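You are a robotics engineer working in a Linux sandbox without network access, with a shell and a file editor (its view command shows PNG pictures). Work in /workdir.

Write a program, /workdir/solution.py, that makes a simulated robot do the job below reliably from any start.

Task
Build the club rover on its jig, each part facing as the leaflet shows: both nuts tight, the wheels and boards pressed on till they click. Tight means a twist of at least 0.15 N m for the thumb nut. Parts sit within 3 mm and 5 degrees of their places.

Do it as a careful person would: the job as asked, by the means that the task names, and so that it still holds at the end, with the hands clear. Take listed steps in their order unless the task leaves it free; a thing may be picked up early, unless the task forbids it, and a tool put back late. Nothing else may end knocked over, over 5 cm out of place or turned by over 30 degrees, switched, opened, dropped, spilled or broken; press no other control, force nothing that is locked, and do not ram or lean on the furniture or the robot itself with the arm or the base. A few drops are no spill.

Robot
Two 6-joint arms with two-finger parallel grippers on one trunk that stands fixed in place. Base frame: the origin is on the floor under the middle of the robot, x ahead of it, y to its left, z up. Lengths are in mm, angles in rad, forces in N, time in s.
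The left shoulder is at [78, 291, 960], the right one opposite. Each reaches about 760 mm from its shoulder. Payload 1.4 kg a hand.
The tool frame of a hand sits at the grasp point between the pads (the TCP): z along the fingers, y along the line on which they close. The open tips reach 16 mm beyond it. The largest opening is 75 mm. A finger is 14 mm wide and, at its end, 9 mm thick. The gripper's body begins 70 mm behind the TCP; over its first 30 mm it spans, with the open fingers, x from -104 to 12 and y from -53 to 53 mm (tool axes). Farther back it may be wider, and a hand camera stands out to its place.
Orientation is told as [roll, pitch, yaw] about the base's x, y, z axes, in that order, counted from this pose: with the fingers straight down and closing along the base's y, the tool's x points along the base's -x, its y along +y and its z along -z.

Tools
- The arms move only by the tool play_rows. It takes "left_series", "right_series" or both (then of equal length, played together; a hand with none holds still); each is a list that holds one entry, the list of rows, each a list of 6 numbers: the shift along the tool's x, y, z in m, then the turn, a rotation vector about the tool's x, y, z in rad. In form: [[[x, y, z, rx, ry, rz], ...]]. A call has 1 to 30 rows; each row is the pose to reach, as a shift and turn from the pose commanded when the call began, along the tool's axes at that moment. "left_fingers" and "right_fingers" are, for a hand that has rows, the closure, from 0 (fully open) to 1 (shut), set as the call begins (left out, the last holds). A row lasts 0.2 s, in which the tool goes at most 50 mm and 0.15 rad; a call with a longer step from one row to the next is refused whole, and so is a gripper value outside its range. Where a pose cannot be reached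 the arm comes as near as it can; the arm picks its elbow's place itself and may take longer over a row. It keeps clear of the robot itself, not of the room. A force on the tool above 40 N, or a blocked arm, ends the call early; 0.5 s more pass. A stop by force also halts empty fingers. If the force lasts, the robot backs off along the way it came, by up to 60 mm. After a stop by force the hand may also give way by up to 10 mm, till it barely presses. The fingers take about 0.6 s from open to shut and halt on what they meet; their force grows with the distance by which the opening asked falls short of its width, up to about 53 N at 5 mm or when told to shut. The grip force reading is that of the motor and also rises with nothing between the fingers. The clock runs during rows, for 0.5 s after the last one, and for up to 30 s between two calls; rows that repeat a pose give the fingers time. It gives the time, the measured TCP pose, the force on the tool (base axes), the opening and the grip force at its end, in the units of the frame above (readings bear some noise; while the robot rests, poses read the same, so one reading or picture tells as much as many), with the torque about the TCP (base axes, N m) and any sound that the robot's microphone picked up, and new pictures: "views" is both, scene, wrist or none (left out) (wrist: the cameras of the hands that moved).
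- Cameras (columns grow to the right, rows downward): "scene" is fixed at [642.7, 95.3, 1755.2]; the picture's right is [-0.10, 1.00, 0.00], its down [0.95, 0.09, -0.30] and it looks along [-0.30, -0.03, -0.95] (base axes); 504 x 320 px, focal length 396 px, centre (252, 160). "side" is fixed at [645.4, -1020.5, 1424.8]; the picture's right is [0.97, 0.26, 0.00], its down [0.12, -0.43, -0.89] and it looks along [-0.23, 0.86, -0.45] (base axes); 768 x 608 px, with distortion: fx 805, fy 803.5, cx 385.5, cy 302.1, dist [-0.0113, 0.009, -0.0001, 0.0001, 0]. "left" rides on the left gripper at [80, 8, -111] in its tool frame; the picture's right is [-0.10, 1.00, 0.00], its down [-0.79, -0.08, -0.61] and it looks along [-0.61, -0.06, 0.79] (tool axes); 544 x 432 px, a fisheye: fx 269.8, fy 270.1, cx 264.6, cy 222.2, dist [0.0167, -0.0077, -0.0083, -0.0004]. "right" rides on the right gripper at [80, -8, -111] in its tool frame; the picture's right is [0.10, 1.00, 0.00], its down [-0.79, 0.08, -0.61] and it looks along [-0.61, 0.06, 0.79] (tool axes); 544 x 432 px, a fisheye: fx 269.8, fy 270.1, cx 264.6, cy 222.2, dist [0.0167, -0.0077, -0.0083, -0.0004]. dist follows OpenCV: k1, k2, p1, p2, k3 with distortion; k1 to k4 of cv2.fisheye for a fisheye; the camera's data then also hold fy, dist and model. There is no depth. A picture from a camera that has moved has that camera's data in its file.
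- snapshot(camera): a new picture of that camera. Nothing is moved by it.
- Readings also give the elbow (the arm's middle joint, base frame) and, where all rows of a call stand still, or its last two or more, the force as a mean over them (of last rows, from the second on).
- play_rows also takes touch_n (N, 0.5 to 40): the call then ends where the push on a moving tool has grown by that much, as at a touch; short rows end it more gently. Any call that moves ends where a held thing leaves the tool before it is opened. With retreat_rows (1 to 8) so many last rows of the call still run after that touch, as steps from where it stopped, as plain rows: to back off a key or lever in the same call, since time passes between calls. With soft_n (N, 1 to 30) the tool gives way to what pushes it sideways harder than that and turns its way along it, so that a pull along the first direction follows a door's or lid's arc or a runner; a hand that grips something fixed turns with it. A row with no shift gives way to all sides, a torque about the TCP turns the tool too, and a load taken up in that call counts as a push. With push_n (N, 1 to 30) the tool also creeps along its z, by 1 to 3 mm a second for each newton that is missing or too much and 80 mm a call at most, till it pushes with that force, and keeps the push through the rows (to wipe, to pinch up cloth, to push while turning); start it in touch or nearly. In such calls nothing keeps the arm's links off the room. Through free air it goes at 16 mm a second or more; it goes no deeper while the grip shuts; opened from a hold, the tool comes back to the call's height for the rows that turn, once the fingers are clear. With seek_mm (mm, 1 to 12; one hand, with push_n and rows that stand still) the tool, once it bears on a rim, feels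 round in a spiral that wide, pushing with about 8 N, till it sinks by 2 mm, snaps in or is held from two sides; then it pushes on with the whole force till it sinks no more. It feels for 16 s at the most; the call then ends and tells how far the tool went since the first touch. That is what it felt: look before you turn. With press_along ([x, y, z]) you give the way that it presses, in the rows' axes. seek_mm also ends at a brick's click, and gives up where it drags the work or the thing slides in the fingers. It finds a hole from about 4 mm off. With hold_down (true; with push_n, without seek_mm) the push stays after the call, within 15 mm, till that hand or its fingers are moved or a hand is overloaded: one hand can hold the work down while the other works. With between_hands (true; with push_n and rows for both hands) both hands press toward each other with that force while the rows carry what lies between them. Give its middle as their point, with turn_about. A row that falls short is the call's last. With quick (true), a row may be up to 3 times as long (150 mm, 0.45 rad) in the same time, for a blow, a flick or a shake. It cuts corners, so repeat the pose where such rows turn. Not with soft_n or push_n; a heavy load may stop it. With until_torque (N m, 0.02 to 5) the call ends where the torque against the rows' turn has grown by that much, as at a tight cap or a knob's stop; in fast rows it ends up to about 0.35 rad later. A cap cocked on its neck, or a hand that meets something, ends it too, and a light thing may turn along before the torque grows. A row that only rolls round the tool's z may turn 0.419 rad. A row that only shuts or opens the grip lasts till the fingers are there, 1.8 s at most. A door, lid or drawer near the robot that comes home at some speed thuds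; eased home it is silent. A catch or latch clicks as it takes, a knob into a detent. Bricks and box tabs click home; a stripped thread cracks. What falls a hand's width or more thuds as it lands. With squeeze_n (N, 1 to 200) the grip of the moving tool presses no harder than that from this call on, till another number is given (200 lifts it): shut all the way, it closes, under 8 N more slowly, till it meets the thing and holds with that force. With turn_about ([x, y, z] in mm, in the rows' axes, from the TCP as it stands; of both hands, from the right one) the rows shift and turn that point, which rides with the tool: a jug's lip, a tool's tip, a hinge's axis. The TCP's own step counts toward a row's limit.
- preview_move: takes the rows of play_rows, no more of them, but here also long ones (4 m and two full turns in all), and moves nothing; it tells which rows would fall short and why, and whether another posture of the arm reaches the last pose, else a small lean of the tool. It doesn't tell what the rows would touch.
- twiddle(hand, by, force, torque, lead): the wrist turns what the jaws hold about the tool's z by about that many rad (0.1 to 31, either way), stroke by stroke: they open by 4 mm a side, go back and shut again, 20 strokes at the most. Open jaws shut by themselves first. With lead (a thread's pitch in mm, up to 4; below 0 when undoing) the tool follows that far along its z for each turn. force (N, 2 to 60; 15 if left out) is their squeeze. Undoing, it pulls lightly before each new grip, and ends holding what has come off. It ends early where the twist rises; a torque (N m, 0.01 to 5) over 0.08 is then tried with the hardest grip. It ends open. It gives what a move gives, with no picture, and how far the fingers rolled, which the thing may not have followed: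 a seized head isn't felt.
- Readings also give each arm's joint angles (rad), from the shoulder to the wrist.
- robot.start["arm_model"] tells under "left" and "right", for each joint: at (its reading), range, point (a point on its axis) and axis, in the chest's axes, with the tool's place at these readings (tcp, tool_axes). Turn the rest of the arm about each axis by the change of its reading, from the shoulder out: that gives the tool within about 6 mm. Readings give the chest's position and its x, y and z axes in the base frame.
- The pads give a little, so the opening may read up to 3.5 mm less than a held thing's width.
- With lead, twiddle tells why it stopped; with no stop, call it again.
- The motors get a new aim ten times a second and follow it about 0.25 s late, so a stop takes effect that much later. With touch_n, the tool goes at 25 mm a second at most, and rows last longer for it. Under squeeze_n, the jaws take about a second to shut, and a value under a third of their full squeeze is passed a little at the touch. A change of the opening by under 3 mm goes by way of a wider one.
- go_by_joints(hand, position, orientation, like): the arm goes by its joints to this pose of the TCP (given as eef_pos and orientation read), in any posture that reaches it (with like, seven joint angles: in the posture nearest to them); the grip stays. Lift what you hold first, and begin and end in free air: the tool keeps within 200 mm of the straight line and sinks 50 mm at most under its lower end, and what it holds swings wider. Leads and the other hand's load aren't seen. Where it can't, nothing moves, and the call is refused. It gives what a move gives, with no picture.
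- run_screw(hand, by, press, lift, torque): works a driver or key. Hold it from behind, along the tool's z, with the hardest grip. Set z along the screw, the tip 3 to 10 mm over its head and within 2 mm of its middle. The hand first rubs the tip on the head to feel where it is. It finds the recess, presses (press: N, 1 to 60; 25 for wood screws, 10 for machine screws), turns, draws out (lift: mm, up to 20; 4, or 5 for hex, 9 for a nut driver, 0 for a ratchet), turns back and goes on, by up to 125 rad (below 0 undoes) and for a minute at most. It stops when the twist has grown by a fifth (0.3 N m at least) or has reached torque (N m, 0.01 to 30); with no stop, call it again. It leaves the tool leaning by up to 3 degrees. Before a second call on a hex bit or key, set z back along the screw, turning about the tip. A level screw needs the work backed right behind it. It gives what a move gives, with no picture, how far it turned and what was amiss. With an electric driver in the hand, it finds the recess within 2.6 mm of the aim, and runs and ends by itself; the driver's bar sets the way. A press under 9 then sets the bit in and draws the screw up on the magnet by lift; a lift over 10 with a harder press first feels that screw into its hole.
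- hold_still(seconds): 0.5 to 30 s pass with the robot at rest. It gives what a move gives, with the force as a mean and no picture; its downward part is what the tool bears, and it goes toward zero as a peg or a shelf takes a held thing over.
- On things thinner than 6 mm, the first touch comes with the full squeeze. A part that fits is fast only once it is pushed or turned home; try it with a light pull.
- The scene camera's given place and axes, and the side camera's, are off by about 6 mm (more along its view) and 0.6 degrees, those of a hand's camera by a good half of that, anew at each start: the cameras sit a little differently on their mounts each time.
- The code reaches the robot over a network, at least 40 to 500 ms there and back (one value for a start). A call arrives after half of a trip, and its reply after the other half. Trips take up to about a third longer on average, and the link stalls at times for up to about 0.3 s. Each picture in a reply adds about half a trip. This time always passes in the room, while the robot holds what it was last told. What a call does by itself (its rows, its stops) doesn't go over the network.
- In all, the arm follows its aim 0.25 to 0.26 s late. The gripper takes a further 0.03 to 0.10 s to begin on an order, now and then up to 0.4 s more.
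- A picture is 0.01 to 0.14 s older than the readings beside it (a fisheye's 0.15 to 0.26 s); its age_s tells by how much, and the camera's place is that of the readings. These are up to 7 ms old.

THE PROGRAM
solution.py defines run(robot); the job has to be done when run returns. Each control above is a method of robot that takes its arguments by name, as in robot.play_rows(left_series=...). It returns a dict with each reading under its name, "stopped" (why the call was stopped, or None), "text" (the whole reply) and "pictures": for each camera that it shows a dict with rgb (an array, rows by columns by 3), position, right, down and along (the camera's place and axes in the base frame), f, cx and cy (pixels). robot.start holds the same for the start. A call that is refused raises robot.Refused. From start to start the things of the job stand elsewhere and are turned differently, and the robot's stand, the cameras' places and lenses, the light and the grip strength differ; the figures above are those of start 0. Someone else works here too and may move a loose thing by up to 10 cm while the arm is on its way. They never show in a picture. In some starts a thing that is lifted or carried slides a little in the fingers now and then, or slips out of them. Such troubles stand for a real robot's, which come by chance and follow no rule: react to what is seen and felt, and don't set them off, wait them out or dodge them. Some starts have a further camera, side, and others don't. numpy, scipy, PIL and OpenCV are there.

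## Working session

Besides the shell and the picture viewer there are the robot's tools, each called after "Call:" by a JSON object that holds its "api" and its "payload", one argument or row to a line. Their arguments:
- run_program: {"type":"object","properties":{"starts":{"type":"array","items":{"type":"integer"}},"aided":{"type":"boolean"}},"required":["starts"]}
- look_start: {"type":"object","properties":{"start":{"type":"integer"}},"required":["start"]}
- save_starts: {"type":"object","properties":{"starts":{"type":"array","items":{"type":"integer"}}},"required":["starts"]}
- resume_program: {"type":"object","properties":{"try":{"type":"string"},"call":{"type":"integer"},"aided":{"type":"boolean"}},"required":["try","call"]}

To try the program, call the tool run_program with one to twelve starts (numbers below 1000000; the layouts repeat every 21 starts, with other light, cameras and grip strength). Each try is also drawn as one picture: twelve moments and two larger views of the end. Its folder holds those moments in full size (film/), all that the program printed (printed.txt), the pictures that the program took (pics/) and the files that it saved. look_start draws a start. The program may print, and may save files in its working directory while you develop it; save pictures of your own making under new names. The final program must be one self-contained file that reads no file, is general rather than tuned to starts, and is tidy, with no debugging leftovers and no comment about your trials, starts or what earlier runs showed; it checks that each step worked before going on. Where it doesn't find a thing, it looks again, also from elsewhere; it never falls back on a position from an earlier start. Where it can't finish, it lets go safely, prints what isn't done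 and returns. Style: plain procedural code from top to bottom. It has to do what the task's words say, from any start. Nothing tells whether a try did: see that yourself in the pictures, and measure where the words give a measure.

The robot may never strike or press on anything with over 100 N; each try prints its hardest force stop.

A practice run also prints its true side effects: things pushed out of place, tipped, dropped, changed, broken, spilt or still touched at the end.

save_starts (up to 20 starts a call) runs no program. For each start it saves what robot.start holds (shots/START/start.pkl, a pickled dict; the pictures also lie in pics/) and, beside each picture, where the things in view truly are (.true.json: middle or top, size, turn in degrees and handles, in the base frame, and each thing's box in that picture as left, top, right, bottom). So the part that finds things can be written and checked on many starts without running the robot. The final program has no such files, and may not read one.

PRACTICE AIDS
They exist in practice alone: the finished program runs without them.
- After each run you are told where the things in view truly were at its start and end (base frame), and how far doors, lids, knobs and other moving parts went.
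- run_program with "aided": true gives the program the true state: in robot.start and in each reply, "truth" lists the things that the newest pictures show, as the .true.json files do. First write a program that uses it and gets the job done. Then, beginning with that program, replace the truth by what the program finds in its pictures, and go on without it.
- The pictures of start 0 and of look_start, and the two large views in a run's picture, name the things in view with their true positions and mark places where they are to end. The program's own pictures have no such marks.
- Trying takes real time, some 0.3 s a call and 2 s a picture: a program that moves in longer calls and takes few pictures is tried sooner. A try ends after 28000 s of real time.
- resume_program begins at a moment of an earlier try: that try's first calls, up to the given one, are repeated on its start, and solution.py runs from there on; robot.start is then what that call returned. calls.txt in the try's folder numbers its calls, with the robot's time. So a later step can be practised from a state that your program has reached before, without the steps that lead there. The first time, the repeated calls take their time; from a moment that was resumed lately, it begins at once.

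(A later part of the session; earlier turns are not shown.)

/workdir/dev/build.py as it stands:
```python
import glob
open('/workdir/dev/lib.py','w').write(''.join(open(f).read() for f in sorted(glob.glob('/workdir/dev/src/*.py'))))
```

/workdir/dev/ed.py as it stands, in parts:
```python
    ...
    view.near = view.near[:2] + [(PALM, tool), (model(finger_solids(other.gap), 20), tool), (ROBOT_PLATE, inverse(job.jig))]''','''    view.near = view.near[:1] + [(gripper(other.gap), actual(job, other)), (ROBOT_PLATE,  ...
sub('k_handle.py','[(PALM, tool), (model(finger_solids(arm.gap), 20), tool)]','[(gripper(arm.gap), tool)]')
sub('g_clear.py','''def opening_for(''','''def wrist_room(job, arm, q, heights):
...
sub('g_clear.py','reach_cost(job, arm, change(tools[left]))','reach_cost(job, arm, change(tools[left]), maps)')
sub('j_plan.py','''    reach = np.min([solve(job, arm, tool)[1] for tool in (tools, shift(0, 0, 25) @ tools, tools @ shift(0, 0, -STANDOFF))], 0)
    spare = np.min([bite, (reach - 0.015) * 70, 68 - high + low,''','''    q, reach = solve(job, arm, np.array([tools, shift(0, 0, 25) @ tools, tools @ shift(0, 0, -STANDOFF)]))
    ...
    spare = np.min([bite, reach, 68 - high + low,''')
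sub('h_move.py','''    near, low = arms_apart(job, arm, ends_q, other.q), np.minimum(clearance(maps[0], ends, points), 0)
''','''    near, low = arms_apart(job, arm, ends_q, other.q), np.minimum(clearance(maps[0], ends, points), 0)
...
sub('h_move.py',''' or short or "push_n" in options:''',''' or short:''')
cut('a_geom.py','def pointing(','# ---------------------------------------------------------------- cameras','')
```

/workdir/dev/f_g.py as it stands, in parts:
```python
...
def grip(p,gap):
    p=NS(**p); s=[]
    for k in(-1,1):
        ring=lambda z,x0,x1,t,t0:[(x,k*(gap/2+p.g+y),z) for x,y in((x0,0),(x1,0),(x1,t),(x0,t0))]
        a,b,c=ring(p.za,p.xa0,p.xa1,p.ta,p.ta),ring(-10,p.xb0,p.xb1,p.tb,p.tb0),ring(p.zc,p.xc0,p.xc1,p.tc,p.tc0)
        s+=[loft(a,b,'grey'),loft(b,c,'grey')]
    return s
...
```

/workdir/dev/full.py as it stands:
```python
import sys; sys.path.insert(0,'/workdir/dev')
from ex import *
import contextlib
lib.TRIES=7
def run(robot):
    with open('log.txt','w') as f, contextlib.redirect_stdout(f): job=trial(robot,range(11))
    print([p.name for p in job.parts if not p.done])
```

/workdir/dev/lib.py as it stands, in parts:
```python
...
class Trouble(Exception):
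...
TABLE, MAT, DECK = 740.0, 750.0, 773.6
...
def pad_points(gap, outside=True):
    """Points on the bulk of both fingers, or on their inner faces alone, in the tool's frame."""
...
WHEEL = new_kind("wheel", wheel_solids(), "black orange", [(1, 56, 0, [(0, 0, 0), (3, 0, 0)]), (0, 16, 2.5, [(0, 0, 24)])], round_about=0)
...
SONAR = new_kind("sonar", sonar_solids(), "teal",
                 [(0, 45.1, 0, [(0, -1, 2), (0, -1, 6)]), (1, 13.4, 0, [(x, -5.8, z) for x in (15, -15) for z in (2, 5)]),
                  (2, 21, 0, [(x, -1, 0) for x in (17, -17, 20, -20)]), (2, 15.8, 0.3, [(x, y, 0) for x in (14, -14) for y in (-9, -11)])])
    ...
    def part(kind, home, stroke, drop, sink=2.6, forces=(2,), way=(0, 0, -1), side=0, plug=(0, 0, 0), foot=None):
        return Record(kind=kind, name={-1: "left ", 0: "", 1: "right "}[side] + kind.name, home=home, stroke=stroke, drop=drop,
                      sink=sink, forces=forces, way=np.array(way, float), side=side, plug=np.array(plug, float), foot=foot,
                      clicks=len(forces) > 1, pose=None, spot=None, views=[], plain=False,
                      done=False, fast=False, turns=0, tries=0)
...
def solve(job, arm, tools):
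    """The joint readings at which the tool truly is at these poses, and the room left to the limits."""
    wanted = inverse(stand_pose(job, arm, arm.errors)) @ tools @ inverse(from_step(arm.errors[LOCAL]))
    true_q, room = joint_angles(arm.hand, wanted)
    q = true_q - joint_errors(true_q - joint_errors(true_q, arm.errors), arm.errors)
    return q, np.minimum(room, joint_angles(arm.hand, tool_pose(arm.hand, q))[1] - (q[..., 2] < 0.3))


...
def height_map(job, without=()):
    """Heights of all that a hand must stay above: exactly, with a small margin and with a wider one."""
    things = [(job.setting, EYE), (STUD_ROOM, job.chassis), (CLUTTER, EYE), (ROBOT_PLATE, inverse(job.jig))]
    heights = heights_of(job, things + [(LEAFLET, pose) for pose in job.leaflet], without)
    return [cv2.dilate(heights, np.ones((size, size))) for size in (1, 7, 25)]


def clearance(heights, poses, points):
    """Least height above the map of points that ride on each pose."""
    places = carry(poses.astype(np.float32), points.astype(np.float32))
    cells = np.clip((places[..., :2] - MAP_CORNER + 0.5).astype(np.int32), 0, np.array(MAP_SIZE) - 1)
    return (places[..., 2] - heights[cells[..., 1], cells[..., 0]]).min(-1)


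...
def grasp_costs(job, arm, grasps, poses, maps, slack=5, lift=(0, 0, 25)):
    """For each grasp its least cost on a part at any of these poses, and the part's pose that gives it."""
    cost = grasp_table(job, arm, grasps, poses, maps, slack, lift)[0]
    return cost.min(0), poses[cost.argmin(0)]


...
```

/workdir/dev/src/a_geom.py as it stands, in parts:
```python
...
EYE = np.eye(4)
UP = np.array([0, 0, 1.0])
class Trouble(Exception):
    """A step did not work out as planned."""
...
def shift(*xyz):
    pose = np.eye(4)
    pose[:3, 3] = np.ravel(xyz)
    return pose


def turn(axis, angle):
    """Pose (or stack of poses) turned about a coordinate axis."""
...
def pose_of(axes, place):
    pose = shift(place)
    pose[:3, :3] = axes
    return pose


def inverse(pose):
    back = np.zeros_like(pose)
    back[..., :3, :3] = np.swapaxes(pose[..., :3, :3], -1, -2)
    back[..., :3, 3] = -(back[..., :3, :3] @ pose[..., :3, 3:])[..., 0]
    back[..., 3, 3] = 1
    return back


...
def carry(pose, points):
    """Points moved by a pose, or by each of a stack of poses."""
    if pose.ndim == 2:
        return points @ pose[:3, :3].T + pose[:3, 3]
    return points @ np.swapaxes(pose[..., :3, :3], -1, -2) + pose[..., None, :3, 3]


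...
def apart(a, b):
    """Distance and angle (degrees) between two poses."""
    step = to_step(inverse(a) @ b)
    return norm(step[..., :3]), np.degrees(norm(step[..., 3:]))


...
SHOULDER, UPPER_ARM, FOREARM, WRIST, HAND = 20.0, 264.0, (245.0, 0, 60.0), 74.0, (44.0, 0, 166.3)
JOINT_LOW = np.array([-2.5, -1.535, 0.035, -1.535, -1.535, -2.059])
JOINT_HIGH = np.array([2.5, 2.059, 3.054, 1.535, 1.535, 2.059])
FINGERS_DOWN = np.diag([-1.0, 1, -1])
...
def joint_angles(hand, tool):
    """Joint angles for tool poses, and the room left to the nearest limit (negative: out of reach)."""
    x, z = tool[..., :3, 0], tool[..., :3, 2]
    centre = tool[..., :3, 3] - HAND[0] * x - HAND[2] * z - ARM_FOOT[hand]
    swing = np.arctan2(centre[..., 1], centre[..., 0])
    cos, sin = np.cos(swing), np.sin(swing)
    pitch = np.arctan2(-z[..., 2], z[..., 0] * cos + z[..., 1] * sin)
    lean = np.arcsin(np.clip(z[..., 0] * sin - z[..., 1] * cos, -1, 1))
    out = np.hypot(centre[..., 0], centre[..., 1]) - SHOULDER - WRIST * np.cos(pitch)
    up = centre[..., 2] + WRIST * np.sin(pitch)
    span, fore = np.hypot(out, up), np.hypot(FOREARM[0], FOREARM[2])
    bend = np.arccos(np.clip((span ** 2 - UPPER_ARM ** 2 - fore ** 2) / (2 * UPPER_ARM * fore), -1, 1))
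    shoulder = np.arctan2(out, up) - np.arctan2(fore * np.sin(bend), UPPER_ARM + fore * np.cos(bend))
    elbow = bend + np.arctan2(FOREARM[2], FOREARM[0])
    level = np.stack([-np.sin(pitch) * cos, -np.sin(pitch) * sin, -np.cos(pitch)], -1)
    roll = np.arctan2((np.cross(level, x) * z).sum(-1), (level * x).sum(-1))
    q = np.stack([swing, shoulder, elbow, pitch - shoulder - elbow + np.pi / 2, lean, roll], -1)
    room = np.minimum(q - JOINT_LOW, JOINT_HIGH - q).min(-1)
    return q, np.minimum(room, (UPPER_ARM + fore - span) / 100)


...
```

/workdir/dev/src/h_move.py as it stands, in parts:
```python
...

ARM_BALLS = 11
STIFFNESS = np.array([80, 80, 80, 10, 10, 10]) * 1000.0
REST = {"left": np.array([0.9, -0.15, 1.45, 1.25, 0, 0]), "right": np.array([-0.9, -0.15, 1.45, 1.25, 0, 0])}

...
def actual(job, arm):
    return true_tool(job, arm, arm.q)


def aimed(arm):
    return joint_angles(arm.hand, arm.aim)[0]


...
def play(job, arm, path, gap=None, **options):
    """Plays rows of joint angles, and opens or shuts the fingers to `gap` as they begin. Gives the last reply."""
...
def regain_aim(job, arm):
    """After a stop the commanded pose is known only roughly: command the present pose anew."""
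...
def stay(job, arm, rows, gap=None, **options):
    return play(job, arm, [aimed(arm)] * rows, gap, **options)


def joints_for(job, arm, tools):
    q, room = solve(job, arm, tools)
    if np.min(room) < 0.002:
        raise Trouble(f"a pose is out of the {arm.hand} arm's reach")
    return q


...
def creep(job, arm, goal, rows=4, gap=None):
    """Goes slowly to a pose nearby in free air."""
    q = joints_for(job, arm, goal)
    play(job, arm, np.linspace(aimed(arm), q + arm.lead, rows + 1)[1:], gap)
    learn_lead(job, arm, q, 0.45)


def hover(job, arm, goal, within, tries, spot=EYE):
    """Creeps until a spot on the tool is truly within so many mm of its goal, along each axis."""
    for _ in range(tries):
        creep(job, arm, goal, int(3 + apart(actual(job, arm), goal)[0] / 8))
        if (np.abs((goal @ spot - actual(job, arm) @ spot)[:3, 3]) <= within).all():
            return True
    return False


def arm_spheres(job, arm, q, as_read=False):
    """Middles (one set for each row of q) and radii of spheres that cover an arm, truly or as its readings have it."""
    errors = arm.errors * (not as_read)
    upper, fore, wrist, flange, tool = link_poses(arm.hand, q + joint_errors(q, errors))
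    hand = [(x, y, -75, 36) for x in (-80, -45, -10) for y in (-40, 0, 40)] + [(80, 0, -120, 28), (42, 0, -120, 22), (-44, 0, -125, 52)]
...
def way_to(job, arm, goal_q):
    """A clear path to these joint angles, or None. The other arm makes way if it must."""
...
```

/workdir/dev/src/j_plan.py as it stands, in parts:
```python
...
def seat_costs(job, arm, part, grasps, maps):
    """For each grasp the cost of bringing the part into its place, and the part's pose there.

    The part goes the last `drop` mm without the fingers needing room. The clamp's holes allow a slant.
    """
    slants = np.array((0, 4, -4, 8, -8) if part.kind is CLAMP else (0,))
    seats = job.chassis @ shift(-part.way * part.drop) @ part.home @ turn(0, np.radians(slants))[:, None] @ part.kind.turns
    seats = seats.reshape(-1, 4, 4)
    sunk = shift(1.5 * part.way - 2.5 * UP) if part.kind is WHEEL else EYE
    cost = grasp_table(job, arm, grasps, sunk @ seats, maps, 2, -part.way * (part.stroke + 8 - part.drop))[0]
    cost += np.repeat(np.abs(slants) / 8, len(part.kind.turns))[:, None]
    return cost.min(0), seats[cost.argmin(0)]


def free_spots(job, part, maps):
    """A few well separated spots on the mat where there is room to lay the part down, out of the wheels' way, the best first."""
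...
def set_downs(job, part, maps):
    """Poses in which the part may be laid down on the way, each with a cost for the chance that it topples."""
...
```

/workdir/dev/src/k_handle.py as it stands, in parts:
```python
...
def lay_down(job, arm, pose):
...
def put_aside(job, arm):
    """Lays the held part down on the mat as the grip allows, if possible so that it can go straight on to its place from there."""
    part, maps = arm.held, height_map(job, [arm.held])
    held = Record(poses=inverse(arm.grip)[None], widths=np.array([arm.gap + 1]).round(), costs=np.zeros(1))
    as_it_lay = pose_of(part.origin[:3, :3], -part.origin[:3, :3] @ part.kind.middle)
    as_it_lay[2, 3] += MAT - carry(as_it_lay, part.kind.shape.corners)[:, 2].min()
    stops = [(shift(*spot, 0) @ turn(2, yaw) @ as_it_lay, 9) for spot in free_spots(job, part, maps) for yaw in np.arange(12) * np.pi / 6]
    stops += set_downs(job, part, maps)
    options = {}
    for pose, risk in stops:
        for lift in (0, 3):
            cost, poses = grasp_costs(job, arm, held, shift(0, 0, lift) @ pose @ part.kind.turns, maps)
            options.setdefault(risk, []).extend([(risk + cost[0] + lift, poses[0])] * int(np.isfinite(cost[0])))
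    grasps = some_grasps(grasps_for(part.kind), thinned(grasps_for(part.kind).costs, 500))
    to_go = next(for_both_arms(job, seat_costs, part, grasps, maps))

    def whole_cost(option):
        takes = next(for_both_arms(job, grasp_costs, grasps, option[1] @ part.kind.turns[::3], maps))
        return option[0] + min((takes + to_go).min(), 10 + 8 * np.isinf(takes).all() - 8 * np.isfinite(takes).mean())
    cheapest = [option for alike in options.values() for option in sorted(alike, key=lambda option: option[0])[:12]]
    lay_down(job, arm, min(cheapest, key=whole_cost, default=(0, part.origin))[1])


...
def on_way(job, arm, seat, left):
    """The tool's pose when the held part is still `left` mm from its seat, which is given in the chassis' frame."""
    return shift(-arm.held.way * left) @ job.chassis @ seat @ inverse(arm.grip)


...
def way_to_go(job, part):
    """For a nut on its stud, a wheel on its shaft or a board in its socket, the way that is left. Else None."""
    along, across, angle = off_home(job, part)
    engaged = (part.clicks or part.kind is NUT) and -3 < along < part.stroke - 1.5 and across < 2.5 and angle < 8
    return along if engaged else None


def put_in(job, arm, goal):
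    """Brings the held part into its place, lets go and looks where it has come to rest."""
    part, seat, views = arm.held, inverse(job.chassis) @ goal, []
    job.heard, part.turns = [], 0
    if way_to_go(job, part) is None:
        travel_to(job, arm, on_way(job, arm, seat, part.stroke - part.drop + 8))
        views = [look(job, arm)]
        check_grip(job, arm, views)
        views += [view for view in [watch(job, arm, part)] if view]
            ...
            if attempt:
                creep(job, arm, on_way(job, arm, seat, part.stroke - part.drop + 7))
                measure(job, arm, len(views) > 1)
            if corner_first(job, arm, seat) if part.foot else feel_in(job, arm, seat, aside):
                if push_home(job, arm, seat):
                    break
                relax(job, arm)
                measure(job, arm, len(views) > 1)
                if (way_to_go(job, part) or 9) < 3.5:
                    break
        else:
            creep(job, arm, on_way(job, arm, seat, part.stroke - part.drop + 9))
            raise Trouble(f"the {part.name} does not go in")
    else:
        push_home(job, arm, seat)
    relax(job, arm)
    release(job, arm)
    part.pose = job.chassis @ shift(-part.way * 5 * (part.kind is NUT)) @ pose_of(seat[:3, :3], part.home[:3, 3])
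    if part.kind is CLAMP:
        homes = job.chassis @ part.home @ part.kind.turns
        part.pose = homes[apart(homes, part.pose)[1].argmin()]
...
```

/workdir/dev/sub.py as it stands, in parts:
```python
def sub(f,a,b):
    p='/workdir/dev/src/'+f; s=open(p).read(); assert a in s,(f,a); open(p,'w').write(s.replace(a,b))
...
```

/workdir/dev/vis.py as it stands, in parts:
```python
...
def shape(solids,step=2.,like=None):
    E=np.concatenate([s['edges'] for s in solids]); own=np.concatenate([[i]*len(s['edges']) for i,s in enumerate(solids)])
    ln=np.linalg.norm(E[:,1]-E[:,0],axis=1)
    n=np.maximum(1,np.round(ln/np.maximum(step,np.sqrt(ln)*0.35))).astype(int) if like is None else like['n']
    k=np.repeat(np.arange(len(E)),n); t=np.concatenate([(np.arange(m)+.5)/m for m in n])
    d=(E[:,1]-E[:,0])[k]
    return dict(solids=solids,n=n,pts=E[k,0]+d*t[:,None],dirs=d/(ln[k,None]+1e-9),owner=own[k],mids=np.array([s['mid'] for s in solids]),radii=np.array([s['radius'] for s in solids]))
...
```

```bash
cd /workdir/dev; python3 - <<'E'
from sub import *
sub('a_geom.py','''    return q, np.minimum(room, (UPPER_ARM + fore - span) / 100)''','''    return q, np.minimum(room, (LONGEST_SPAN - span) / 100)''')
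sub('a_geom.py','''JOINT_LOW = ''','''LONGEST_SPAN = 513.5
JOINT_LOW = ''')
sub('h_move.py','''    q = joints_for(job, arm, goal)
    play(job, arm, np.linspace(aimed(arm), q + arm.lead, rows + 1)[1:], gap)
''','''    q = joints_for(job, arm, goal)
    rows = max(rows, int(abs(q - aimed(arm))[2] / 0.025))
    play(job, arm, np.linspace(aimed(arm), q + arm.lead, rows + 1)[1:], gap)
''')
sub('h_move.py','''    """Creeps until a spot on the tool is truly within so many mm of its goal, along each axis."""
    for _ in range(tries):
        creep(job, arm, goal, int(3 + apart(actual(job, arm), goal)[0] / 8))
''','''    """Creeps until a spot on the tool is truly within so many mm of its goal, along each axis.

    With the elbow nearly straight, the joints' friction alone can read as a force and stop the arm. It then goes on.
    """
    for _ in range(tries):
        try:
            creep(job, arm, goal, int(3 + apart(actual(job, arm), goal)[0] / 8))
        except Trouble:
            if not arm.lost or arm.q[2] > STRETCHED:
                raise
            regain_aim(job, arm)
''')
sub('h_move.py','''ARM_BALLS = 11
''','''ARM_BALLS = 11
STRETCHED = 0.62
''')
sub('j_plan.py','''    sunk = shift(1.5 * part.way - 2.5 * UP) if part.kind is WHEEL else EYE
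''','''    sunk = shift(1.5 * part.way - 2.5 * UP) if part.kind is WHEEL or part.kind is SONAR else EYE
''')
sub('k_handle.py','''    as_it_lay = pose_of(part.origin[:3, :3], -part.origin[:3, :3] @ part.kind.middle)
    as_it_lay[2, 3] += MAT - carry(as_it_lay, part.kind.shape.corners)[:, 2].min()
    stops = [(shift(*spot, 0) @ turn(2, yaw) @ as_it_lay, 9) for spot in free_spots(job, part, maps) for yaw in np.arange(12) * np.pi / 6]
    stops += set_downs(job, part, maps)
    options = {}
    for pose, risk in stops:
        for lift in (0, 3):
            cost, poses = grasp_costs(job, arm, held, shift(0, 0, lift) @ pose @ part.kind.turns, maps)
            options.setdefault(risk, []).extend([(risk + cost[0] + lift, poses[0])] * int(np.isfinite(cost[0])))
''','''    stops, spots = list(set_downs(job, part, maps)), free_spots(job, part, maps)
    for axes, risk in ((part.origin[:3, :3], 9), (FINGERS_DOWN @ arm.grip[:3, :3], 25)):
        level = pose_of(axes, -axes @ part.kind.middle)
        level[2, 3] += MAT - carry(level, part.kind.shape.corners)[:, 2].min()
        stops += [(shift(*spot, 0) @ turn(2, yaw) @ level, risk) for spot in spots for yaw in np.arange(12) * np.pi / 6]
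    options = {}
    for pose, risk in stops:
        for lift in (0, 3, 8, 14)[:2 if risk < 25 else 4]:
            cost, poses = grasp_costs(job, arm, held, shift(0, 0, lift) @ pose @ part.kind.turns, maps)
            options.setdefault(risk, []).extend([(risk + cost[0] + lift, poses[0])] * int(np.isfinite(cost[0])))
''')
sub('k_handle.py','''    lay_down(job, arm, min(cheapest, key=whole_cost, default=(0, part.origin))[1])
''','''    for _, pose in sorted(cheapest, key=whole_cost):
        if way_to(job, arm, solve(job, arm, shift(0, 0, 20) @ pose @ inverse(arm.grip))[0]) is not None:
            return lay_down(job, arm, pose)
    raise Trouble(f"there is no place to lay the {part.name} down")
''')
sub('k_handle.py','''def put_in(job, arm, goal):''','''def grip_higher(job, arm, seat):
    """Shifts the fingers up on a part that stands in its socket, if they would touch down before it is home."""
    pose, lacking = arm.held.pose, -clearance(height_map(job, [arm.held])[0], on_way(job, arm, seat, 0), pad_points(arm.gap))
    print(" lacking", lacking)  #dbg
    if 1 < lacking < 9:
        stay(job, arm, 3, arm.gap + 5)
        hover(job, arm, shift(0, 0, lacking + 1.5) @ actual(job, arm), 1.2, 3)
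        stay(job, arm, 3, 0)
        arm.grip = inverse(actual(job, arm)) @ pose


def put_in(job, arm, goal):''')
sub('k_handle.py','''                if (way_to_go(job, part) or 9) < 3.5:
                    break
''','''                if (way_to_go(job, part) or 9) < 3.5:
                    break
                if part.kind is SONAR:
                    grip_higher(job, arm, seat)
''')
E
python3 build.py; export OMP_NUM_THREADS=1 OPENBLAS_NUM_THREADS=1; grep -n "q\[\.\.\., 2\] < 0.3" src/*.py; python3 -c "
import numpy as np
f=np.hypot(245,60)
for s in (513.5,512,510,509,505.5): print(s,np.arccos((s*s-264**2-f*f)/(2*264*f))+np.arctan2(60,245))
"; (timeout 550 python3 pl.py "range(11)" "range(0,21,2)" > a.txt 2>&1 &  timeout 550 python3 pl.py "range(11)" "range(1,21,2)" > b.txt 2>&1; wait); cat a.txt b.txt
```

```text
src/e_calib.py:39:    return q, np.minimum(room, joint_angles(arm.hand, tool_pose(arm.hand, q))[1] - (q[..., 2] < 0.3))
513.5 0.4463750089957548
512 0.4967442450876232
510 0.5515306538850159
509 0.5756073186687664
505.5 0.6489520494264529
0 9 line sensor 7.4 LOOSE R38/29 cY t19@107 30deg 7s
2 10 sonar 9.9 R16 cX t45@78>cX t54@150 OVER 0.0 L13 cZ t63@53>cY t15@0 4s
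4 9 line sensor 6.6 R29 cX t15@-58>cX t15@-60 LAY 5s
4 10 sonar 6.7 R21 cY t35@-158>cY t53@-167 OVER 0.0 L13 cZ t63@71>cY t10@0 9s
6 3 clamp 6.2 L22 cY t55@-180>cY t68@26 OVER 0.0 R22 cY t82@-150>cY t25@180 6s
6 4 left thumb nut 9.3 LOOSE L24/23 cY t53@141 15deg 6s
6 6 left wheel 7.0 L16 cX t54@91>cX t40@90 0s
6 9 line sensor 5.0 R29 cX t5@114>cX t5@-120 LAY 7s
6 10 sonar 11.6 R21 cY t30@174>cX t30@90 LAY 11s
8 9 line sensor 9.3 R28 cY t1@-103>cY t57@-160 OVER 0.0 L29 cX t51@79>cY t55@0 8s
10 10 sonar 9.5 R21 cY t40@35>cX t50@85 OVER 0.0 L13 cY t55@-23>cY t15@0 8s
12 10 sonar 10.9 R21 cY t0@77>cX t0@10 LAY 14s
14 8 controller 7.5 R52 cX t38@81>cX t55@60 LAY 4s
14 10 sonar 12.9 R45 cY t22@153>cX t55@120 LAY 8s
16 10 sonar 7.6 L21 cY t45@28>cX t54@67 OVER 0.0 R13 cY t54@-166>cY t5@0 8s
18 8 controller 7.2 R52 cX t34@92>cX t50@60 LAY 8s
18 9 line sensor 5.3 R29 cX t15@84>cY t15@30 LAY 11s
18 10 sonar 11.6 R45 cY t0@-44>cY t0@-30 LAY 18s
20 7 right wheel 9.0 R16 cX t58@91>cX t80@125 OVER 0.0 L56 cZ t72@-32>cY t35@-0 4s
20 9 line sensor 8.4 R29 cX t60@108>cX t60@120 LAY 8s
20 10 sonar 5.0 LOOSE L26/21 cX t57@47 13deg 6s
1 8 controller 5.4 R44 cX t25@90>cY t25@150 LAY 7s
1 9 line sensor 6.2 LOOSE L32/28 cY t10@-54 30deg 7s
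1 10 sonar 7.0 R21 cY t15@-152>cY t51@-166 OVER 0.0 L13 cZ t64@80>cY t0@0 11s
3 3 clamp 6.3 L22 cY t45@-178>cY t65@39 OVER 0.0 R22 cY t85@-143>cY t15@180 6s
3 6 left wheel 8.7 L16 cX t49@90>cZ t79@59 OVER 0.0 R56 cX t61@-121>cY t42@-163 3s
5 0 battery holder 6.4 L58 cX t20@49>cX t20@60 LAY 6s
5 9 line sensor 5.4 LOOSE R42/29 cY t55@22 25deg 4s
5 10 sonar 11.9 R45 cY t0@-159>cY t0@-150 LAY 10s
7 5 right thumb nut 6.3 LOOSE L24/23 cY t15@142 6deg 7s
7 8 controller 6.6 R44 cX t36@110>cY t31@150 LAY 5s
7 10 sonar 8.1 R21 cY t35@171>cY t63@158 OVER 0.0 L13 cZ t52@31>cY t15@0 5s
9 9 line sensor 6.2 LOOSE L32/28 cY t11@-132 29deg 4s
9 10 sonar 12.5 LOOSE R40/45 cX t45@120 28deg 4s
11 10 sonar 12.7 R45 cX t5@86>cY t5@-0 LAY 11s
13 8 controller 6.0 LOOSE R60/52 cX t51@135 29deg 6s
13 9 line sensor 5.3 R29 cX t10@117>cY t10@150 LAY 6s
13 10 sonar 6.2 LOOSE L40/21 cX t41@45 29deg 6s
15 3 clamp 5.7 R22 cY t15@179>cX t80@115 OVER 0.0 L22 cX t53@-46>cY t35@-0 8s
15 8 controller 6.1 R52 cX t7@128>cY t10@180 LAY 6s
17 4 left thumb nut 10.8 LOOSE L24/23 cX t54@102 9deg 10s
17 9 line sensor 5.4 R29 cX t24@150>cX t35@-120 LAY 10s
17 10 sonar 11.3 L21 cY t0@115>cX t0@10 LAY 15s
19 10 sonar 11.7 R45 cX t35@102>cY t35@-150 LAY 11s
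```

View /workdir/runs/051_start258/film.png

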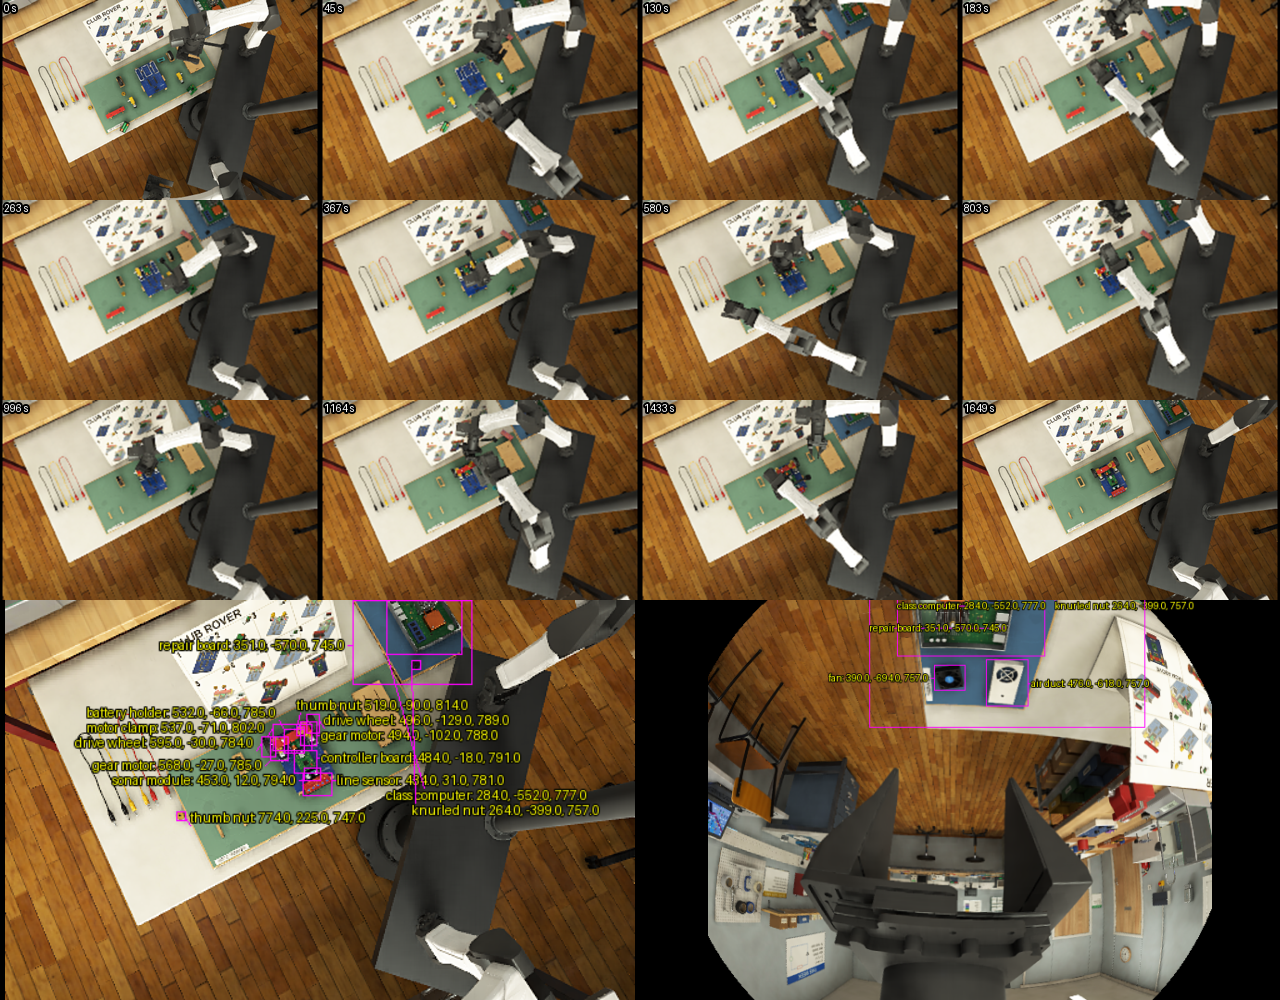

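```bash
cd /workdir; cp dev/full.py solution.py
```

```text
(no output)
```

Call:
{"api": "run_program", "payload": {
  "starts": [279,269,277,266]
}}

```text
start 279: the program ran to its end; ended at 1376 s after 596 calls; force stops 0; side effects: none; picture: runs/053_start279/film.png
truly, at the start (base frame, mm): battery holder middle [554.0, 268.0, 757.0], turned -10.0 degrees; gear motor middle [556.0, 132.0, 761.0], turned 39.0 degrees; gear motor middle [335.0, -90.0, 761.0], turned 50.0 degrees; motor clamp middle [626.0, 208.0, 762.0], turned -135.0 degrees; thumb nut middle [619.0, 95.0, 757.0], turned 94.0 degrees; thumb nut middle [774.0, 225.0, 747.0], turned 104.0 degrees; drive wheel middle [657.0, 36.0, 778.0], turned 135.0 degrees; drive wheel middle [431.0, -191.0, 778.0], turned -45.0 degrees; controller board middle [259.0, -43.0, 756.0], turned -28.0 degrees; line sensor middle [377.0, -339.0, 762.0], turned -21.0 degrees; sonar module middle [474.0, -152.0, 758.0], turned 38.0 degrees; rover chassis middle [499.0, -32.0, 787.0], turned -135.0 degrees; green work board middle [492.0, -25.0, 757.0], turned -135.0 degrees; knurled nut middle [264.0, -399.0, 757.0], turned 135.0 degrees; rover leaflet middle [669.0, -257.0, 873.0], turned -133.0 degrees
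truly, at the end (base frame, mm): battery holder middle [533.0, -65.0, 784.0], turned -135.0 degrees; gear motor middle [569.0, -27.0, 785.0], turned 44.0 degrees; gear motor middle [494.0, -102.0, 785.0], turned 46.0 degrees; motor clamp middle [539.0, -70.0, 800.0], turned 46.0 degrees; thumb nut middle [519.0, -90.0, 811.0], turned 35.0 degrees; thumb nut middle [557.0, -52.0, 811.0], turned -50.0 degrees; drive wheel middle [596.0, -29.0, 785.0], turned -43.0 degrees; drive wheel middle [496.0, -128.0, 785.0], turned 133.0 degrees; controller board middle [484.0, -17.0, 789.0], turned -135.0 degrees; line sensor middle [435.0, 32.0, 779.0], turned -135.0 degrees; sonar module middle [454.0, 13.0, 792.0], turned -135.0 degrees; class computer middle [284.0, -552.0, 777.0], turned -45.0 degrees; knurled nut middle [264.0, -399.0, 757.0], turned 135.0 degrees; repair board middle [351.0, -570.0, 745.0], turned -45.0 degrees; fan middle [390.0, -694.0, 757.0], turned -33.0 degrees; air duct middle [476.0, -618.0, 757.0], turned -45.0 degrees
[]

start 269: the program ran to its end; ended at 1700 s after 691 calls; force stops 1, the hardest at 40 N; side effects: none; picture: runs/053_start269/film.png
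truly, at the start (base frame, mm): battery holder middle [728.0, 178.0, 761.0], turned 95.0 degrees; gear motor middle [486.0, 132.0, 761.0], turned 36.0 degrees; gear motor middle [264.0, -90.0, 761.0], turned 53.0 degrees; motor clamp middle [556.0, 208.0, 762.0], turned -135.0 degrees; thumb nut middle [481.0, 49.0, 757.0], turned 172.0 degrees; thumb nut middle [698.0, 13.0, 747.0], turned -151.0 degrees; drive wheel middle [587.0, 36.0, 778.0], turned 135.0 degrees; drive wheel middle [360.0, -191.0, 778.0], turned -45.0 degrees; controller board middle [485.0, -164.0, 762.0], turned 7.0 degrees; line sensor middle [347.0, -322.0, 762.0], turned -4.0 degrees; sonar module middle [292.0, -12.0, 758.0], turned 6.0 degrees; rover chassis middle [428.0, -32.0, 787.0], turned -135.0 degrees; green work board middle [421.0, -25.0, 757.0], turned -135.0 degrees; knurled nut middle [194.0, -399.0, 757.0], turned 135.0 degrees; rover leaflet middle [630.0, -234.0, 873.0], turned -135.0 degrees
truly, at the end (base frame, mm): battery holder middle [461.0, -66.0, 784.0], turned 45.0 degrees; gear motor middle [498.0, -27.0, 785.0], turned 44.0 degrees; gear motor middle [423.0, -102.0, 785.0], turned 46.0 degrees; motor clamp middle [467.0, -70.0, 800.0], turned -135.0 degrees; thumb nut middle [448.0, -90.0, 811.0], turned 137.0 degrees; thumb nut middle [698.0, 13.0, 747.0], turned -151.0 degrees; drive wheel middle [524.0, -29.0, 785.0], turned -44.0 degrees; drive wheel middle [426.0, -128.0, 785.0], turned 133.0 degrees; controller board middle [414.0, -17.0, 789.0], turned -135.0 degrees; line sensor middle [364.0, 32.0, 779.0], turned -135.0 degrees; sonar module middle [383.0, 13.0, 792.0], turned -135.0 degrees; class computer middle [213.0, -552.0, 777.0], turned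 -45.0 degrees; repair board middle [280.0, -570.0, 745.0], turned -45.0 degrees; knurled nut middle [194.0, -399.0, 757.0], turned 135.0 degrees; air duct middle [406.0, -618.0, 757.0], turned -45.0 degrees; fan middle [319.0, -694.0, 757.0], turned -33.0 degrees
truly, parts that move: brown mailer front wall turns from 90 (shut) to 0 (open) degrees: 0 at the start, 0 to 0 on the way, 0 at the end; brown mailer right front ear turns from 90 (shut) to 0 (open) degrees: -0 at the start, -0 to -0 on the way, -0 at the end; brown mailer left front ear turns from 90 (shut) to 0 (open) degrees: -0 at the start, -0 to -0 on the way, -0 at the end
['left thumb nut', 'controller']

start 277: the program ran to its end; ended at 1142 s after 482 calls; force stops 0; side effects: none; picture: runs/053_start277/film.png
truly, at the start (base frame, mm): battery holder middle [513.0, 68.0, 760.0], turned -48.0 degrees; gear motor middle [486.0, 132.0, 761.0], turned 36.0 degrees; gear motor middle [264.0, -90.0, 761.0], turned 53.0 degrees; motor clamp middle [556.0, 208.0, 762.0], turned -135.0 degrees; thumb nut middle [448.0, 239.0, 747.0], turned 104.0 degrees; thumb nut middle [576.0, -70.0, 757.0], turned 77.0 degrees; drive wheel middle [587.0, 36.0, 778.0], turned 135.0 degrees; drive wheel middle [360.0, -191.0, 778.0], turned -45.0 degrees; controller board middle [538.0, -112.0, 762.0], turned 59.0 degrees; line sensor middle [194.0, -252.0, 762.0], turned -17.0 degrees; sonar module middle [287.0, 17.0, 758.0], turned -113.0 degrees; knurled nut middle [194.0, -399.0, 757.0], turned 135.0 degrees; class computer middle [213.0, -552.0, 777.0], turned -45.0 degrees; repair board middle [280.0, -570.0, 745.0], turned -45.0 degrees; air duct middle [406.0, -618.0,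 757.0], turned -45.0 degrees; fan middle [319.0, -694.0, 757.0], turned -33.0 degrees
truly, at the end (base frame, mm): battery holder middle [461.0, -65.0, 784.0], turned -135.0 degrees; gear motor middle [498.0, -27.0, 785.0], turned 45.0 degrees; gear motor middle [423.0, -102.0, 785.0], turned 46.0 degrees; motor clamp middle [468.0, -71.0, 800.0], turned 46.0 degrees; thumb nut middle [486.0, -52.0, 811.0], turned 85.0 degrees; thumb nut middle [448.0, -91.0, 811.0], turned 63.0 degrees; drive wheel middle [524.0, -29.0, 785.0], turned -39.0 degrees; drive wheel middle [425.0, -128.0, 785.0], turned 129.0 degrees; controller board middle [413.0, -18.0, 789.0], turned -135.0 degrees; line sensor middle [364.0, 31.0, 779.0], turned -135.0 degrees; sonar module middle [383.0, 12.0, 792.0], turned -135.0 degrees; class computer middle [213.0, -552.0, 777.0], turned -45.0 degrees; repair board middle [280.0, -570.0, 745.0], turned -45.0 degrees; knurled nut middle [194.0, -399.0, 757.0], turned 135.0 degrees; air duct middle [406.0, -618.0, 757.0], turned -45.0 degrees; fan middle [319.0, -694.0, 757.0], turned -33.0 degrees
truly, parts that move: brown mailer right front ear turns from 90 (shut) to 0 (open) degrees: -0 at the start, -0 to -0 on the way, -0 at the end; brown mailer front wall turns from 90 (shut) to 0 (open) degrees: 0 at the start, 0 to 0 on the way, 0 at the end
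[]

start 266: the program ran to its end; ended at 1718 s after 602 calls; force stops 0; side effects: none; picture: runs/053_start266/film.png
truly, at the start (base frame, mm): battery holder middle [381.0, 86.0, 760.0], turned -88.0 degrees; gear motor middle [451.0, 186.0, 761.0], turned 86.0 degrees; gear motor middle [450.0, -127.0, 761.0], turned 94.0 degrees; motor clamp middle [446.0, 290.0, 762.0], turned -90.0 degrees; thumb nut middle [542.0, 368.0, 757.0], turned -65.0 degrees; thumb nut middle [349.0, 35.0, 749.0], turned -113.0 degrees; drive wheel middle [590.0, 190.0, 778.0], turned 180.0 degrees; drive wheel middle [590.0, -130.0, 778.0], turned 0.0 degrees; controller board middle [666.0, -180.0, 756.0], turned -9.0 degrees; line sensor middle [380.0, -266.0, 762.0], turned 75.0 degrees; sonar module middle [421.0, -369.0, 754.0], turned -27.0 degrees; yellow banana plug middle [620.0, 474.0, 746.0], turned -95.0 degrees; red banana plug middle [620.0, 450.0, 746.0], turned 117.0 degrees; yellow banana plug middle [620.0, 514.0, 746.0], turned 91.0 degrees; red banana plug middle [620.0, 410.0, 746.0], turned 94.0 degrees; black banana plug middle [620.0, 538.0, 746.0], turned 112.0 degrees
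truly, at the end (base frame, mm): battery holder middle [573.0, 30.0, 784.0], turned -90.0 degrees; gear motor middle [571.0, 83.0, 785.0], turned 90.0 degrees; gear motor middle [571.0, -23.0, 785.0], turned 91.0 degrees; motor clamp middle [581.0, 29.0, 800.0], turned -88.0 degrees; thumb nut middle [581.0, 57.0, 811.0], turned -133.0 degrees; thumb nut middle [581.0, 3.0, 811.0], turned 138.0 degrees; drive wheel middle [591.0, 100.0, 785.0], turned 178.0 degrees; drive wheel middle [592.0, -39.0, 785.0], turned 5.0 degrees; controller board middle [505.0, 30.0, 789.0], turned -90.0 degrees; line sensor middle [435.0, 30.0, 779.0], turned -89.0 degrees; sonar module middle [463.0, 30.0, 792.0], turned -89.0 degrees
truly, parts that move: brown mailer front wall turns from 90 (shut) to 0 (open) degrees: 0 at the start, 0 to 0 on the way, 0 at the end; brown mailer left front ear turns from 90 (shut) to 0 (open) degrees: -0 at the start, -0 to -0 on the way, -0 at the end
[]
```

```bash
cd /workdir; python3 dev/sm.py 053 | cut -c1-330
```

```text
== 053_start266

battery left 32.0 cX t30@92 cX t30@90 3.3 t 77 - - + p2.0 END0.51 [0. 1.4 0.9]
left motor left 18.8 cX t20@90 cX t20@90 2.4 t 186 + p2.0 END0.55 [-1.3 0.3 5.2] c
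left motor right 24.0 cX t59@83 LOOSE 4.5 4.8 t 244 !!the left motor is not between the fingers; trying again c
left motor right 22.0 cX t59@84 LOOSE 4.5 4.7 t 296 >> 120 ['stopped in row 4 (right hand): the held thing left the tool; the commanded pose is now the measured o !!the right arm was stopped: stopped in row 4 (right hand): the held thing left the tool; the commanded pose is now the measured one; trying a slid(0.26,6.4,1.1) c
left motor left 18.8 cX t15@121 cX t15@90 2.5 t 363 + p2.0 END0.57 [-1.2 0.6 3.9]
right motor right 18.8 cX t30@91 cX t30@90 2.5 t 406 + p2.0 END0.55 [-1.2 0.7 2.3]
clamp left 22 cY t25@4 cY t25@9 2.6 t 461 + p2.0 END0.53 [-0.8 0.5 2.4] c c
left nut left 22.7 cX t30@82 cX t30@60 1.7 t 536 + p2.0 END0.62 [4.1 0.6 1.2]
tighten left cX t50@120 126 t 593 ..................SS 6.2 END0.34 [-0.6 1.9 0.3] c
right nut right 22.7 cY t14@106 cX t40@120 2.4 t 876 - + p2.0 END0.6 [3.8 0.6 1.4]
tighten left cX t50@114 120 t 951 ...................SS 6.1 END0.31 [-0.4 0.7 4. ]
left wheel left 56 cY t8@51 cY t16@72 1.5 t 1244 + p3.5 END0.77 [0.1 1.2 1.4]
right wheel right 56 cY t11@90 cY t15@89 2.3 t 1296 + p3.5 END0.76 [0.9 1.9 1.9] c
controller right 52.0 cX t39@81 cX t55@60 7.6 t 1362 c
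controller right 43.9 cY t25@150 cX t25@90 1.7 t 1415 + p2.0 END0.61 [0.3 0.2 0.2]
line sensor right 28.7 cY t5@-15 cY t5@177 1.6 t 1467 + END0.6 [0.7 0.7 0.8]
sonar right 45.1 cY t22@153 cX t55@120 13.4 t 1520 c
sonar right 21.0 cY t20@-149 cX t75@93 8.0 t 1584 OVER 13.4 cY t49@-5 cY t10@2 + p7.5 END0.38 [-0.4 0.9 2. ]
DONE 11111111111 t 1717.4
== 053_start269

battery left 32.0 cY t45@140 cX t45@90 3.3 t 74 - - + p2.0 END0.56 [-0.4 1. 1. ]
left motor left 18.8 cX t20@90 cX t20@90 2.3 t 176 + p2.0 END0.56 [-1.4 0.6 4.9] c
left motor right 18.8 cX t2@140 cX t0@114 2.1 t 231 + p2.0 END0.47 [-0.8 1.6 3. ]
right motor left 18.8 cX t5@90 cY t5@30 5.8 t 275 c
right motor right 18.8 cY t0@-135 cX t0@-180 1.4 t 331 + p2.0 END0.56 [-1.3 0.4 4.6] c c
right motor right 18.8 cX t1@57 cX t0@177 1.8 t 393 + p2.0 END0.53 [-1.2 0.7 4. ]
clamp right 22 cY t45@-179 cY t45@180 3.1 t 444 + p2.0 END0.58 [-0.6 0.7 1.3]
left nut left 24.0 cX t55@104 LOOSE -1.4 11.4 t 498 !!a pose is out of the left arm's reach; trying again c !!no hand can get at the left thumb nut; trying again c c
left nut right 24.0 cY t53@159 LOOSE -0.4 9.8 t 570 !!the right arm finds no clear way; trying again c
left nut right 24.0 cY t54@156 LOOSE -1.2 10.5 t 608 >> 250 ['stopped in row 7 (right hand): the force on the tool passed its limit at 40 N (the readings are from  !!the fingers fall short of the left thumb nut; trying again c
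left nut right 24.0 cY t54@157 LOOSE -1.7 10.9 t 653 !!a pose is out of the right arm's reach; trying again c
left nut left 24.0 cX t54@102 LOOSE -1.0 10.5 t 698 !!a pose is out of the left arm's reach; trying again c
left nut left 24.0 cX t54@104 LOOSE -0.6 10.2 t 735 !!a pose is out of the left arm's reach; trying again !!GAVE UP the left thumb nut could not be built in c
right nut right 22.7 cY t20@174 cY t20@165 1.4 t 778 + p2.0 END0.52 [4.3 0.3 2. ]
tighten right cX t0@127 144 t 828 ...............SS 6.1 END0.64 [-0.8 0.1 1.6]
left wheel right 56 cY t36@167 cY t45@-144 3.1 t 1051 + p3.5 END0.72 [-0.3 1.1 1.5]
right wheel right 56 cY t16@167 cY t21@-137 1.4 t 1097 + p3.5 END0.7 [0.2 0.9 0.6]
controller right 43.9 cX t15@51 cX t15@-91 2.4 t 1144 + p10.0 END0.37 [0.1 0.1 0.5]
controller right 43.9 cX t0@127 cX t0@-175 1.3 t 1221 p10.0 END0.64 [1.3 0.4 1.1]
controller right 43.9 cX t4@93 cX t5@91 1.2 t 1251 p10.0 END0.66 [0.8 0.3 0.4]
controller right 43.9 cX t0@174 cX t0@-178 1.2 t 1281 p10.0 END0.64 [1.3 0.4 1. ]
controller right 43.9 cX t4@90 cX t5@91 1.2 t 1303 p10.0 END0.63 [0.7 0.2 0.4]
controller right 43.9 cX t0@120 cX t0@-178 1.2 t 1328 p10.0 END0.62 [1.5 0.5 0.9]
controller right 43.9 cX t4@94 cX t5@91 1.2 t 1352 p10.0 END0.66 [0.7 0.2 0.6] !!GAVE UP the controller could not be built in c
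line sensor right 28.7 cX t16@167 cX t25@-120 5.2 t 1390 c
line sensor left 28.7 cX t5@60 cY t5@180 0.9 t 1441 - + p4.0 END0.38 [0.5 0.3 0.4] c
sonar right 21.0 cY t0@-2 cY t0@100 12.5 t 1527 c
sonar left 21.0 cY t0@5 cZ t58@25 7.6 t 1575 OVER 13.4 cX t41@162 cY t0@112 + p10.5 END0.44 [-0. 0.5 0.5]
DONE 11110111011 t 1699.8
== 053_start277

battery left 32.0 cY t30@177 cX t30@90 2.6 t 69 + p2.0 END0.55 [-0.6 0.7 0.4]
left motor left 18.8 cX t15@90 cX t15@90 2.2 t 144 + p2.0 END0.53 [-1.1 0.4 2.2]
right motor right 18.8 cX t5@90 cX t5@90 3.4 t 184 + p2.0 END0.56 [-0.9 0.5 2.6]
clamp left 22 cY t10@-173 cY t13@38 3.3 t 234 + p2.0 END0.65 [-0.6 0.7 0.8]
left nut left 22.7 cX t45@83 cX t45@90 2.0 t 283 + p2.0 END0.56 [4.2 0.2 0.5]
tighten right cY t15@-157 144 t 316 ...............SS 6.1 END0.44 [-0.8 0.2 1.8]
right nut right 22.7 cY t25@151 cY t25@165 1.6 t 525 + p2.0 END0.56 [4.1 0.3 1.5]
tighten right cY t5@-157 144 t 570 ...............SS 6.1 END0.63 [-1.2 0.6 4.1]
left wheel left 16 cX t45@90 cX t35@90 6.8 t 769 + p2.0 END0.75 [0.3 0.9 0.9]
right wheel right 56 cY t15@-161 cY t21@-137 1.4 t 817 + p2.0 END0.69 [0.1 1. 0.9]
controller right 43.9 cX t15@104 cX t15@-90 2.1 t 860 + p2.0 END0.54 [0.2 0.1 0.4]
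line sensor right 28.7 cX t15@-62 cX t15@-120 7.2 t 908 c
line sensor right 28.7 cX t5@-120 cY t5@-180 0.9 t 955 + END0.53 [0.7 0.5 0.2] c
sonar right 21.0 cY t5@-158 cY t30@-118 7.1 t 1011 OVER 13.4 cZ t59@69 cY t10@180 + p13.0 + p13.0 END0.38 [-1.5 0.3 2.7]
DONE 11111111111 t 1142.0
== 053_start279
 c
battery left 32.0 cY t24@-179 cX t30@90 2.6 t 99 + p2.0 END0.58 [-0.5 0.7 1.8]
left motor left 18.8 cX t30@89 cX t30@90 2.4 t 148 + p2.0 END0.53 [-1.3 1. 1.6]
right motor right 18.8 cX t0@74 cX t0@90 1.5 t 185 + p2.0 END0.48 [-1.3 0.9 1.4]
clamp left 22 cY t45@-180 cY t67@38 6.2 t 235 OVER 22 cY t83@-144 cY t15@179 + p2.0 END0.57 [-0.7 0.9 1.3] c
left nut left 24.0 cY t53@135 LOOSE 0.2 9.3 t 331 c
left nut right 22.7 cY t25@-147 cY t25@164 1.6 t 385 + p2.0 END0.64 [4.1 0.3 1.2]
tighten right cY t35@-138 132 t 437 .................SS 6.1 END0.56 [-0.9 0.5 1.9]
right nut left 22.7 cX t35@121 cX t35@90 2.0 t 669 + p2.0 END0.63 [4.3 0.3 2.1]
tighten right cY t15@-144 144 t 709 ...............SS 6.1 END0.59 [-1.3 0.2 1.5]
left wheel left 16 cX t62@89 cX t40@90 7.4 t 907 + p7.0 END0.72 [2.3 1.7 1.5]
left wheel left 56 cY t32@88 cY t30@89 1.8 t 964 p3.5 END0.8 [0.4 1.3 1. ]
sonar right 21.0 cY t10@173 LIFT 0.7 t 992
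right wheel right 56 cY t26@-163 cY t38@-134 1.5 t 1026 + p3.5 END0.62 [0.4 1.2 1. ] c
controller right 52.0 cX t28@-73 cY t45@180 2.5 t 1079 slid(0.31,1.6,1.1) + p4.0 END0.51 [0.5 0.4 1.3]
line sensor right 28.7 cX t10@115 cX t10@-120 5.2 t 1124 c
line sensor left 28.7 cX t10@60 cY t10@180 1.0 t 1172 + p2.0 END0.39 [1.2 0.7 0.7] >> 513 ['heard: pop']
line sensor left 28.7 cY t1@163 cY t0@72 1.0 t 1213 p2.0 END0.61 [1. 0.6 0.6] c
sonar right 21.0 cY t25@-180 cX t40@138 8.2 t 1245 OVER 13.4 cY t65@23 cY t10@0 + p13.0 + p13.0 END0.41 [-1.1 0.5 1.2]
DONE 11111111111 t 1375.9
```

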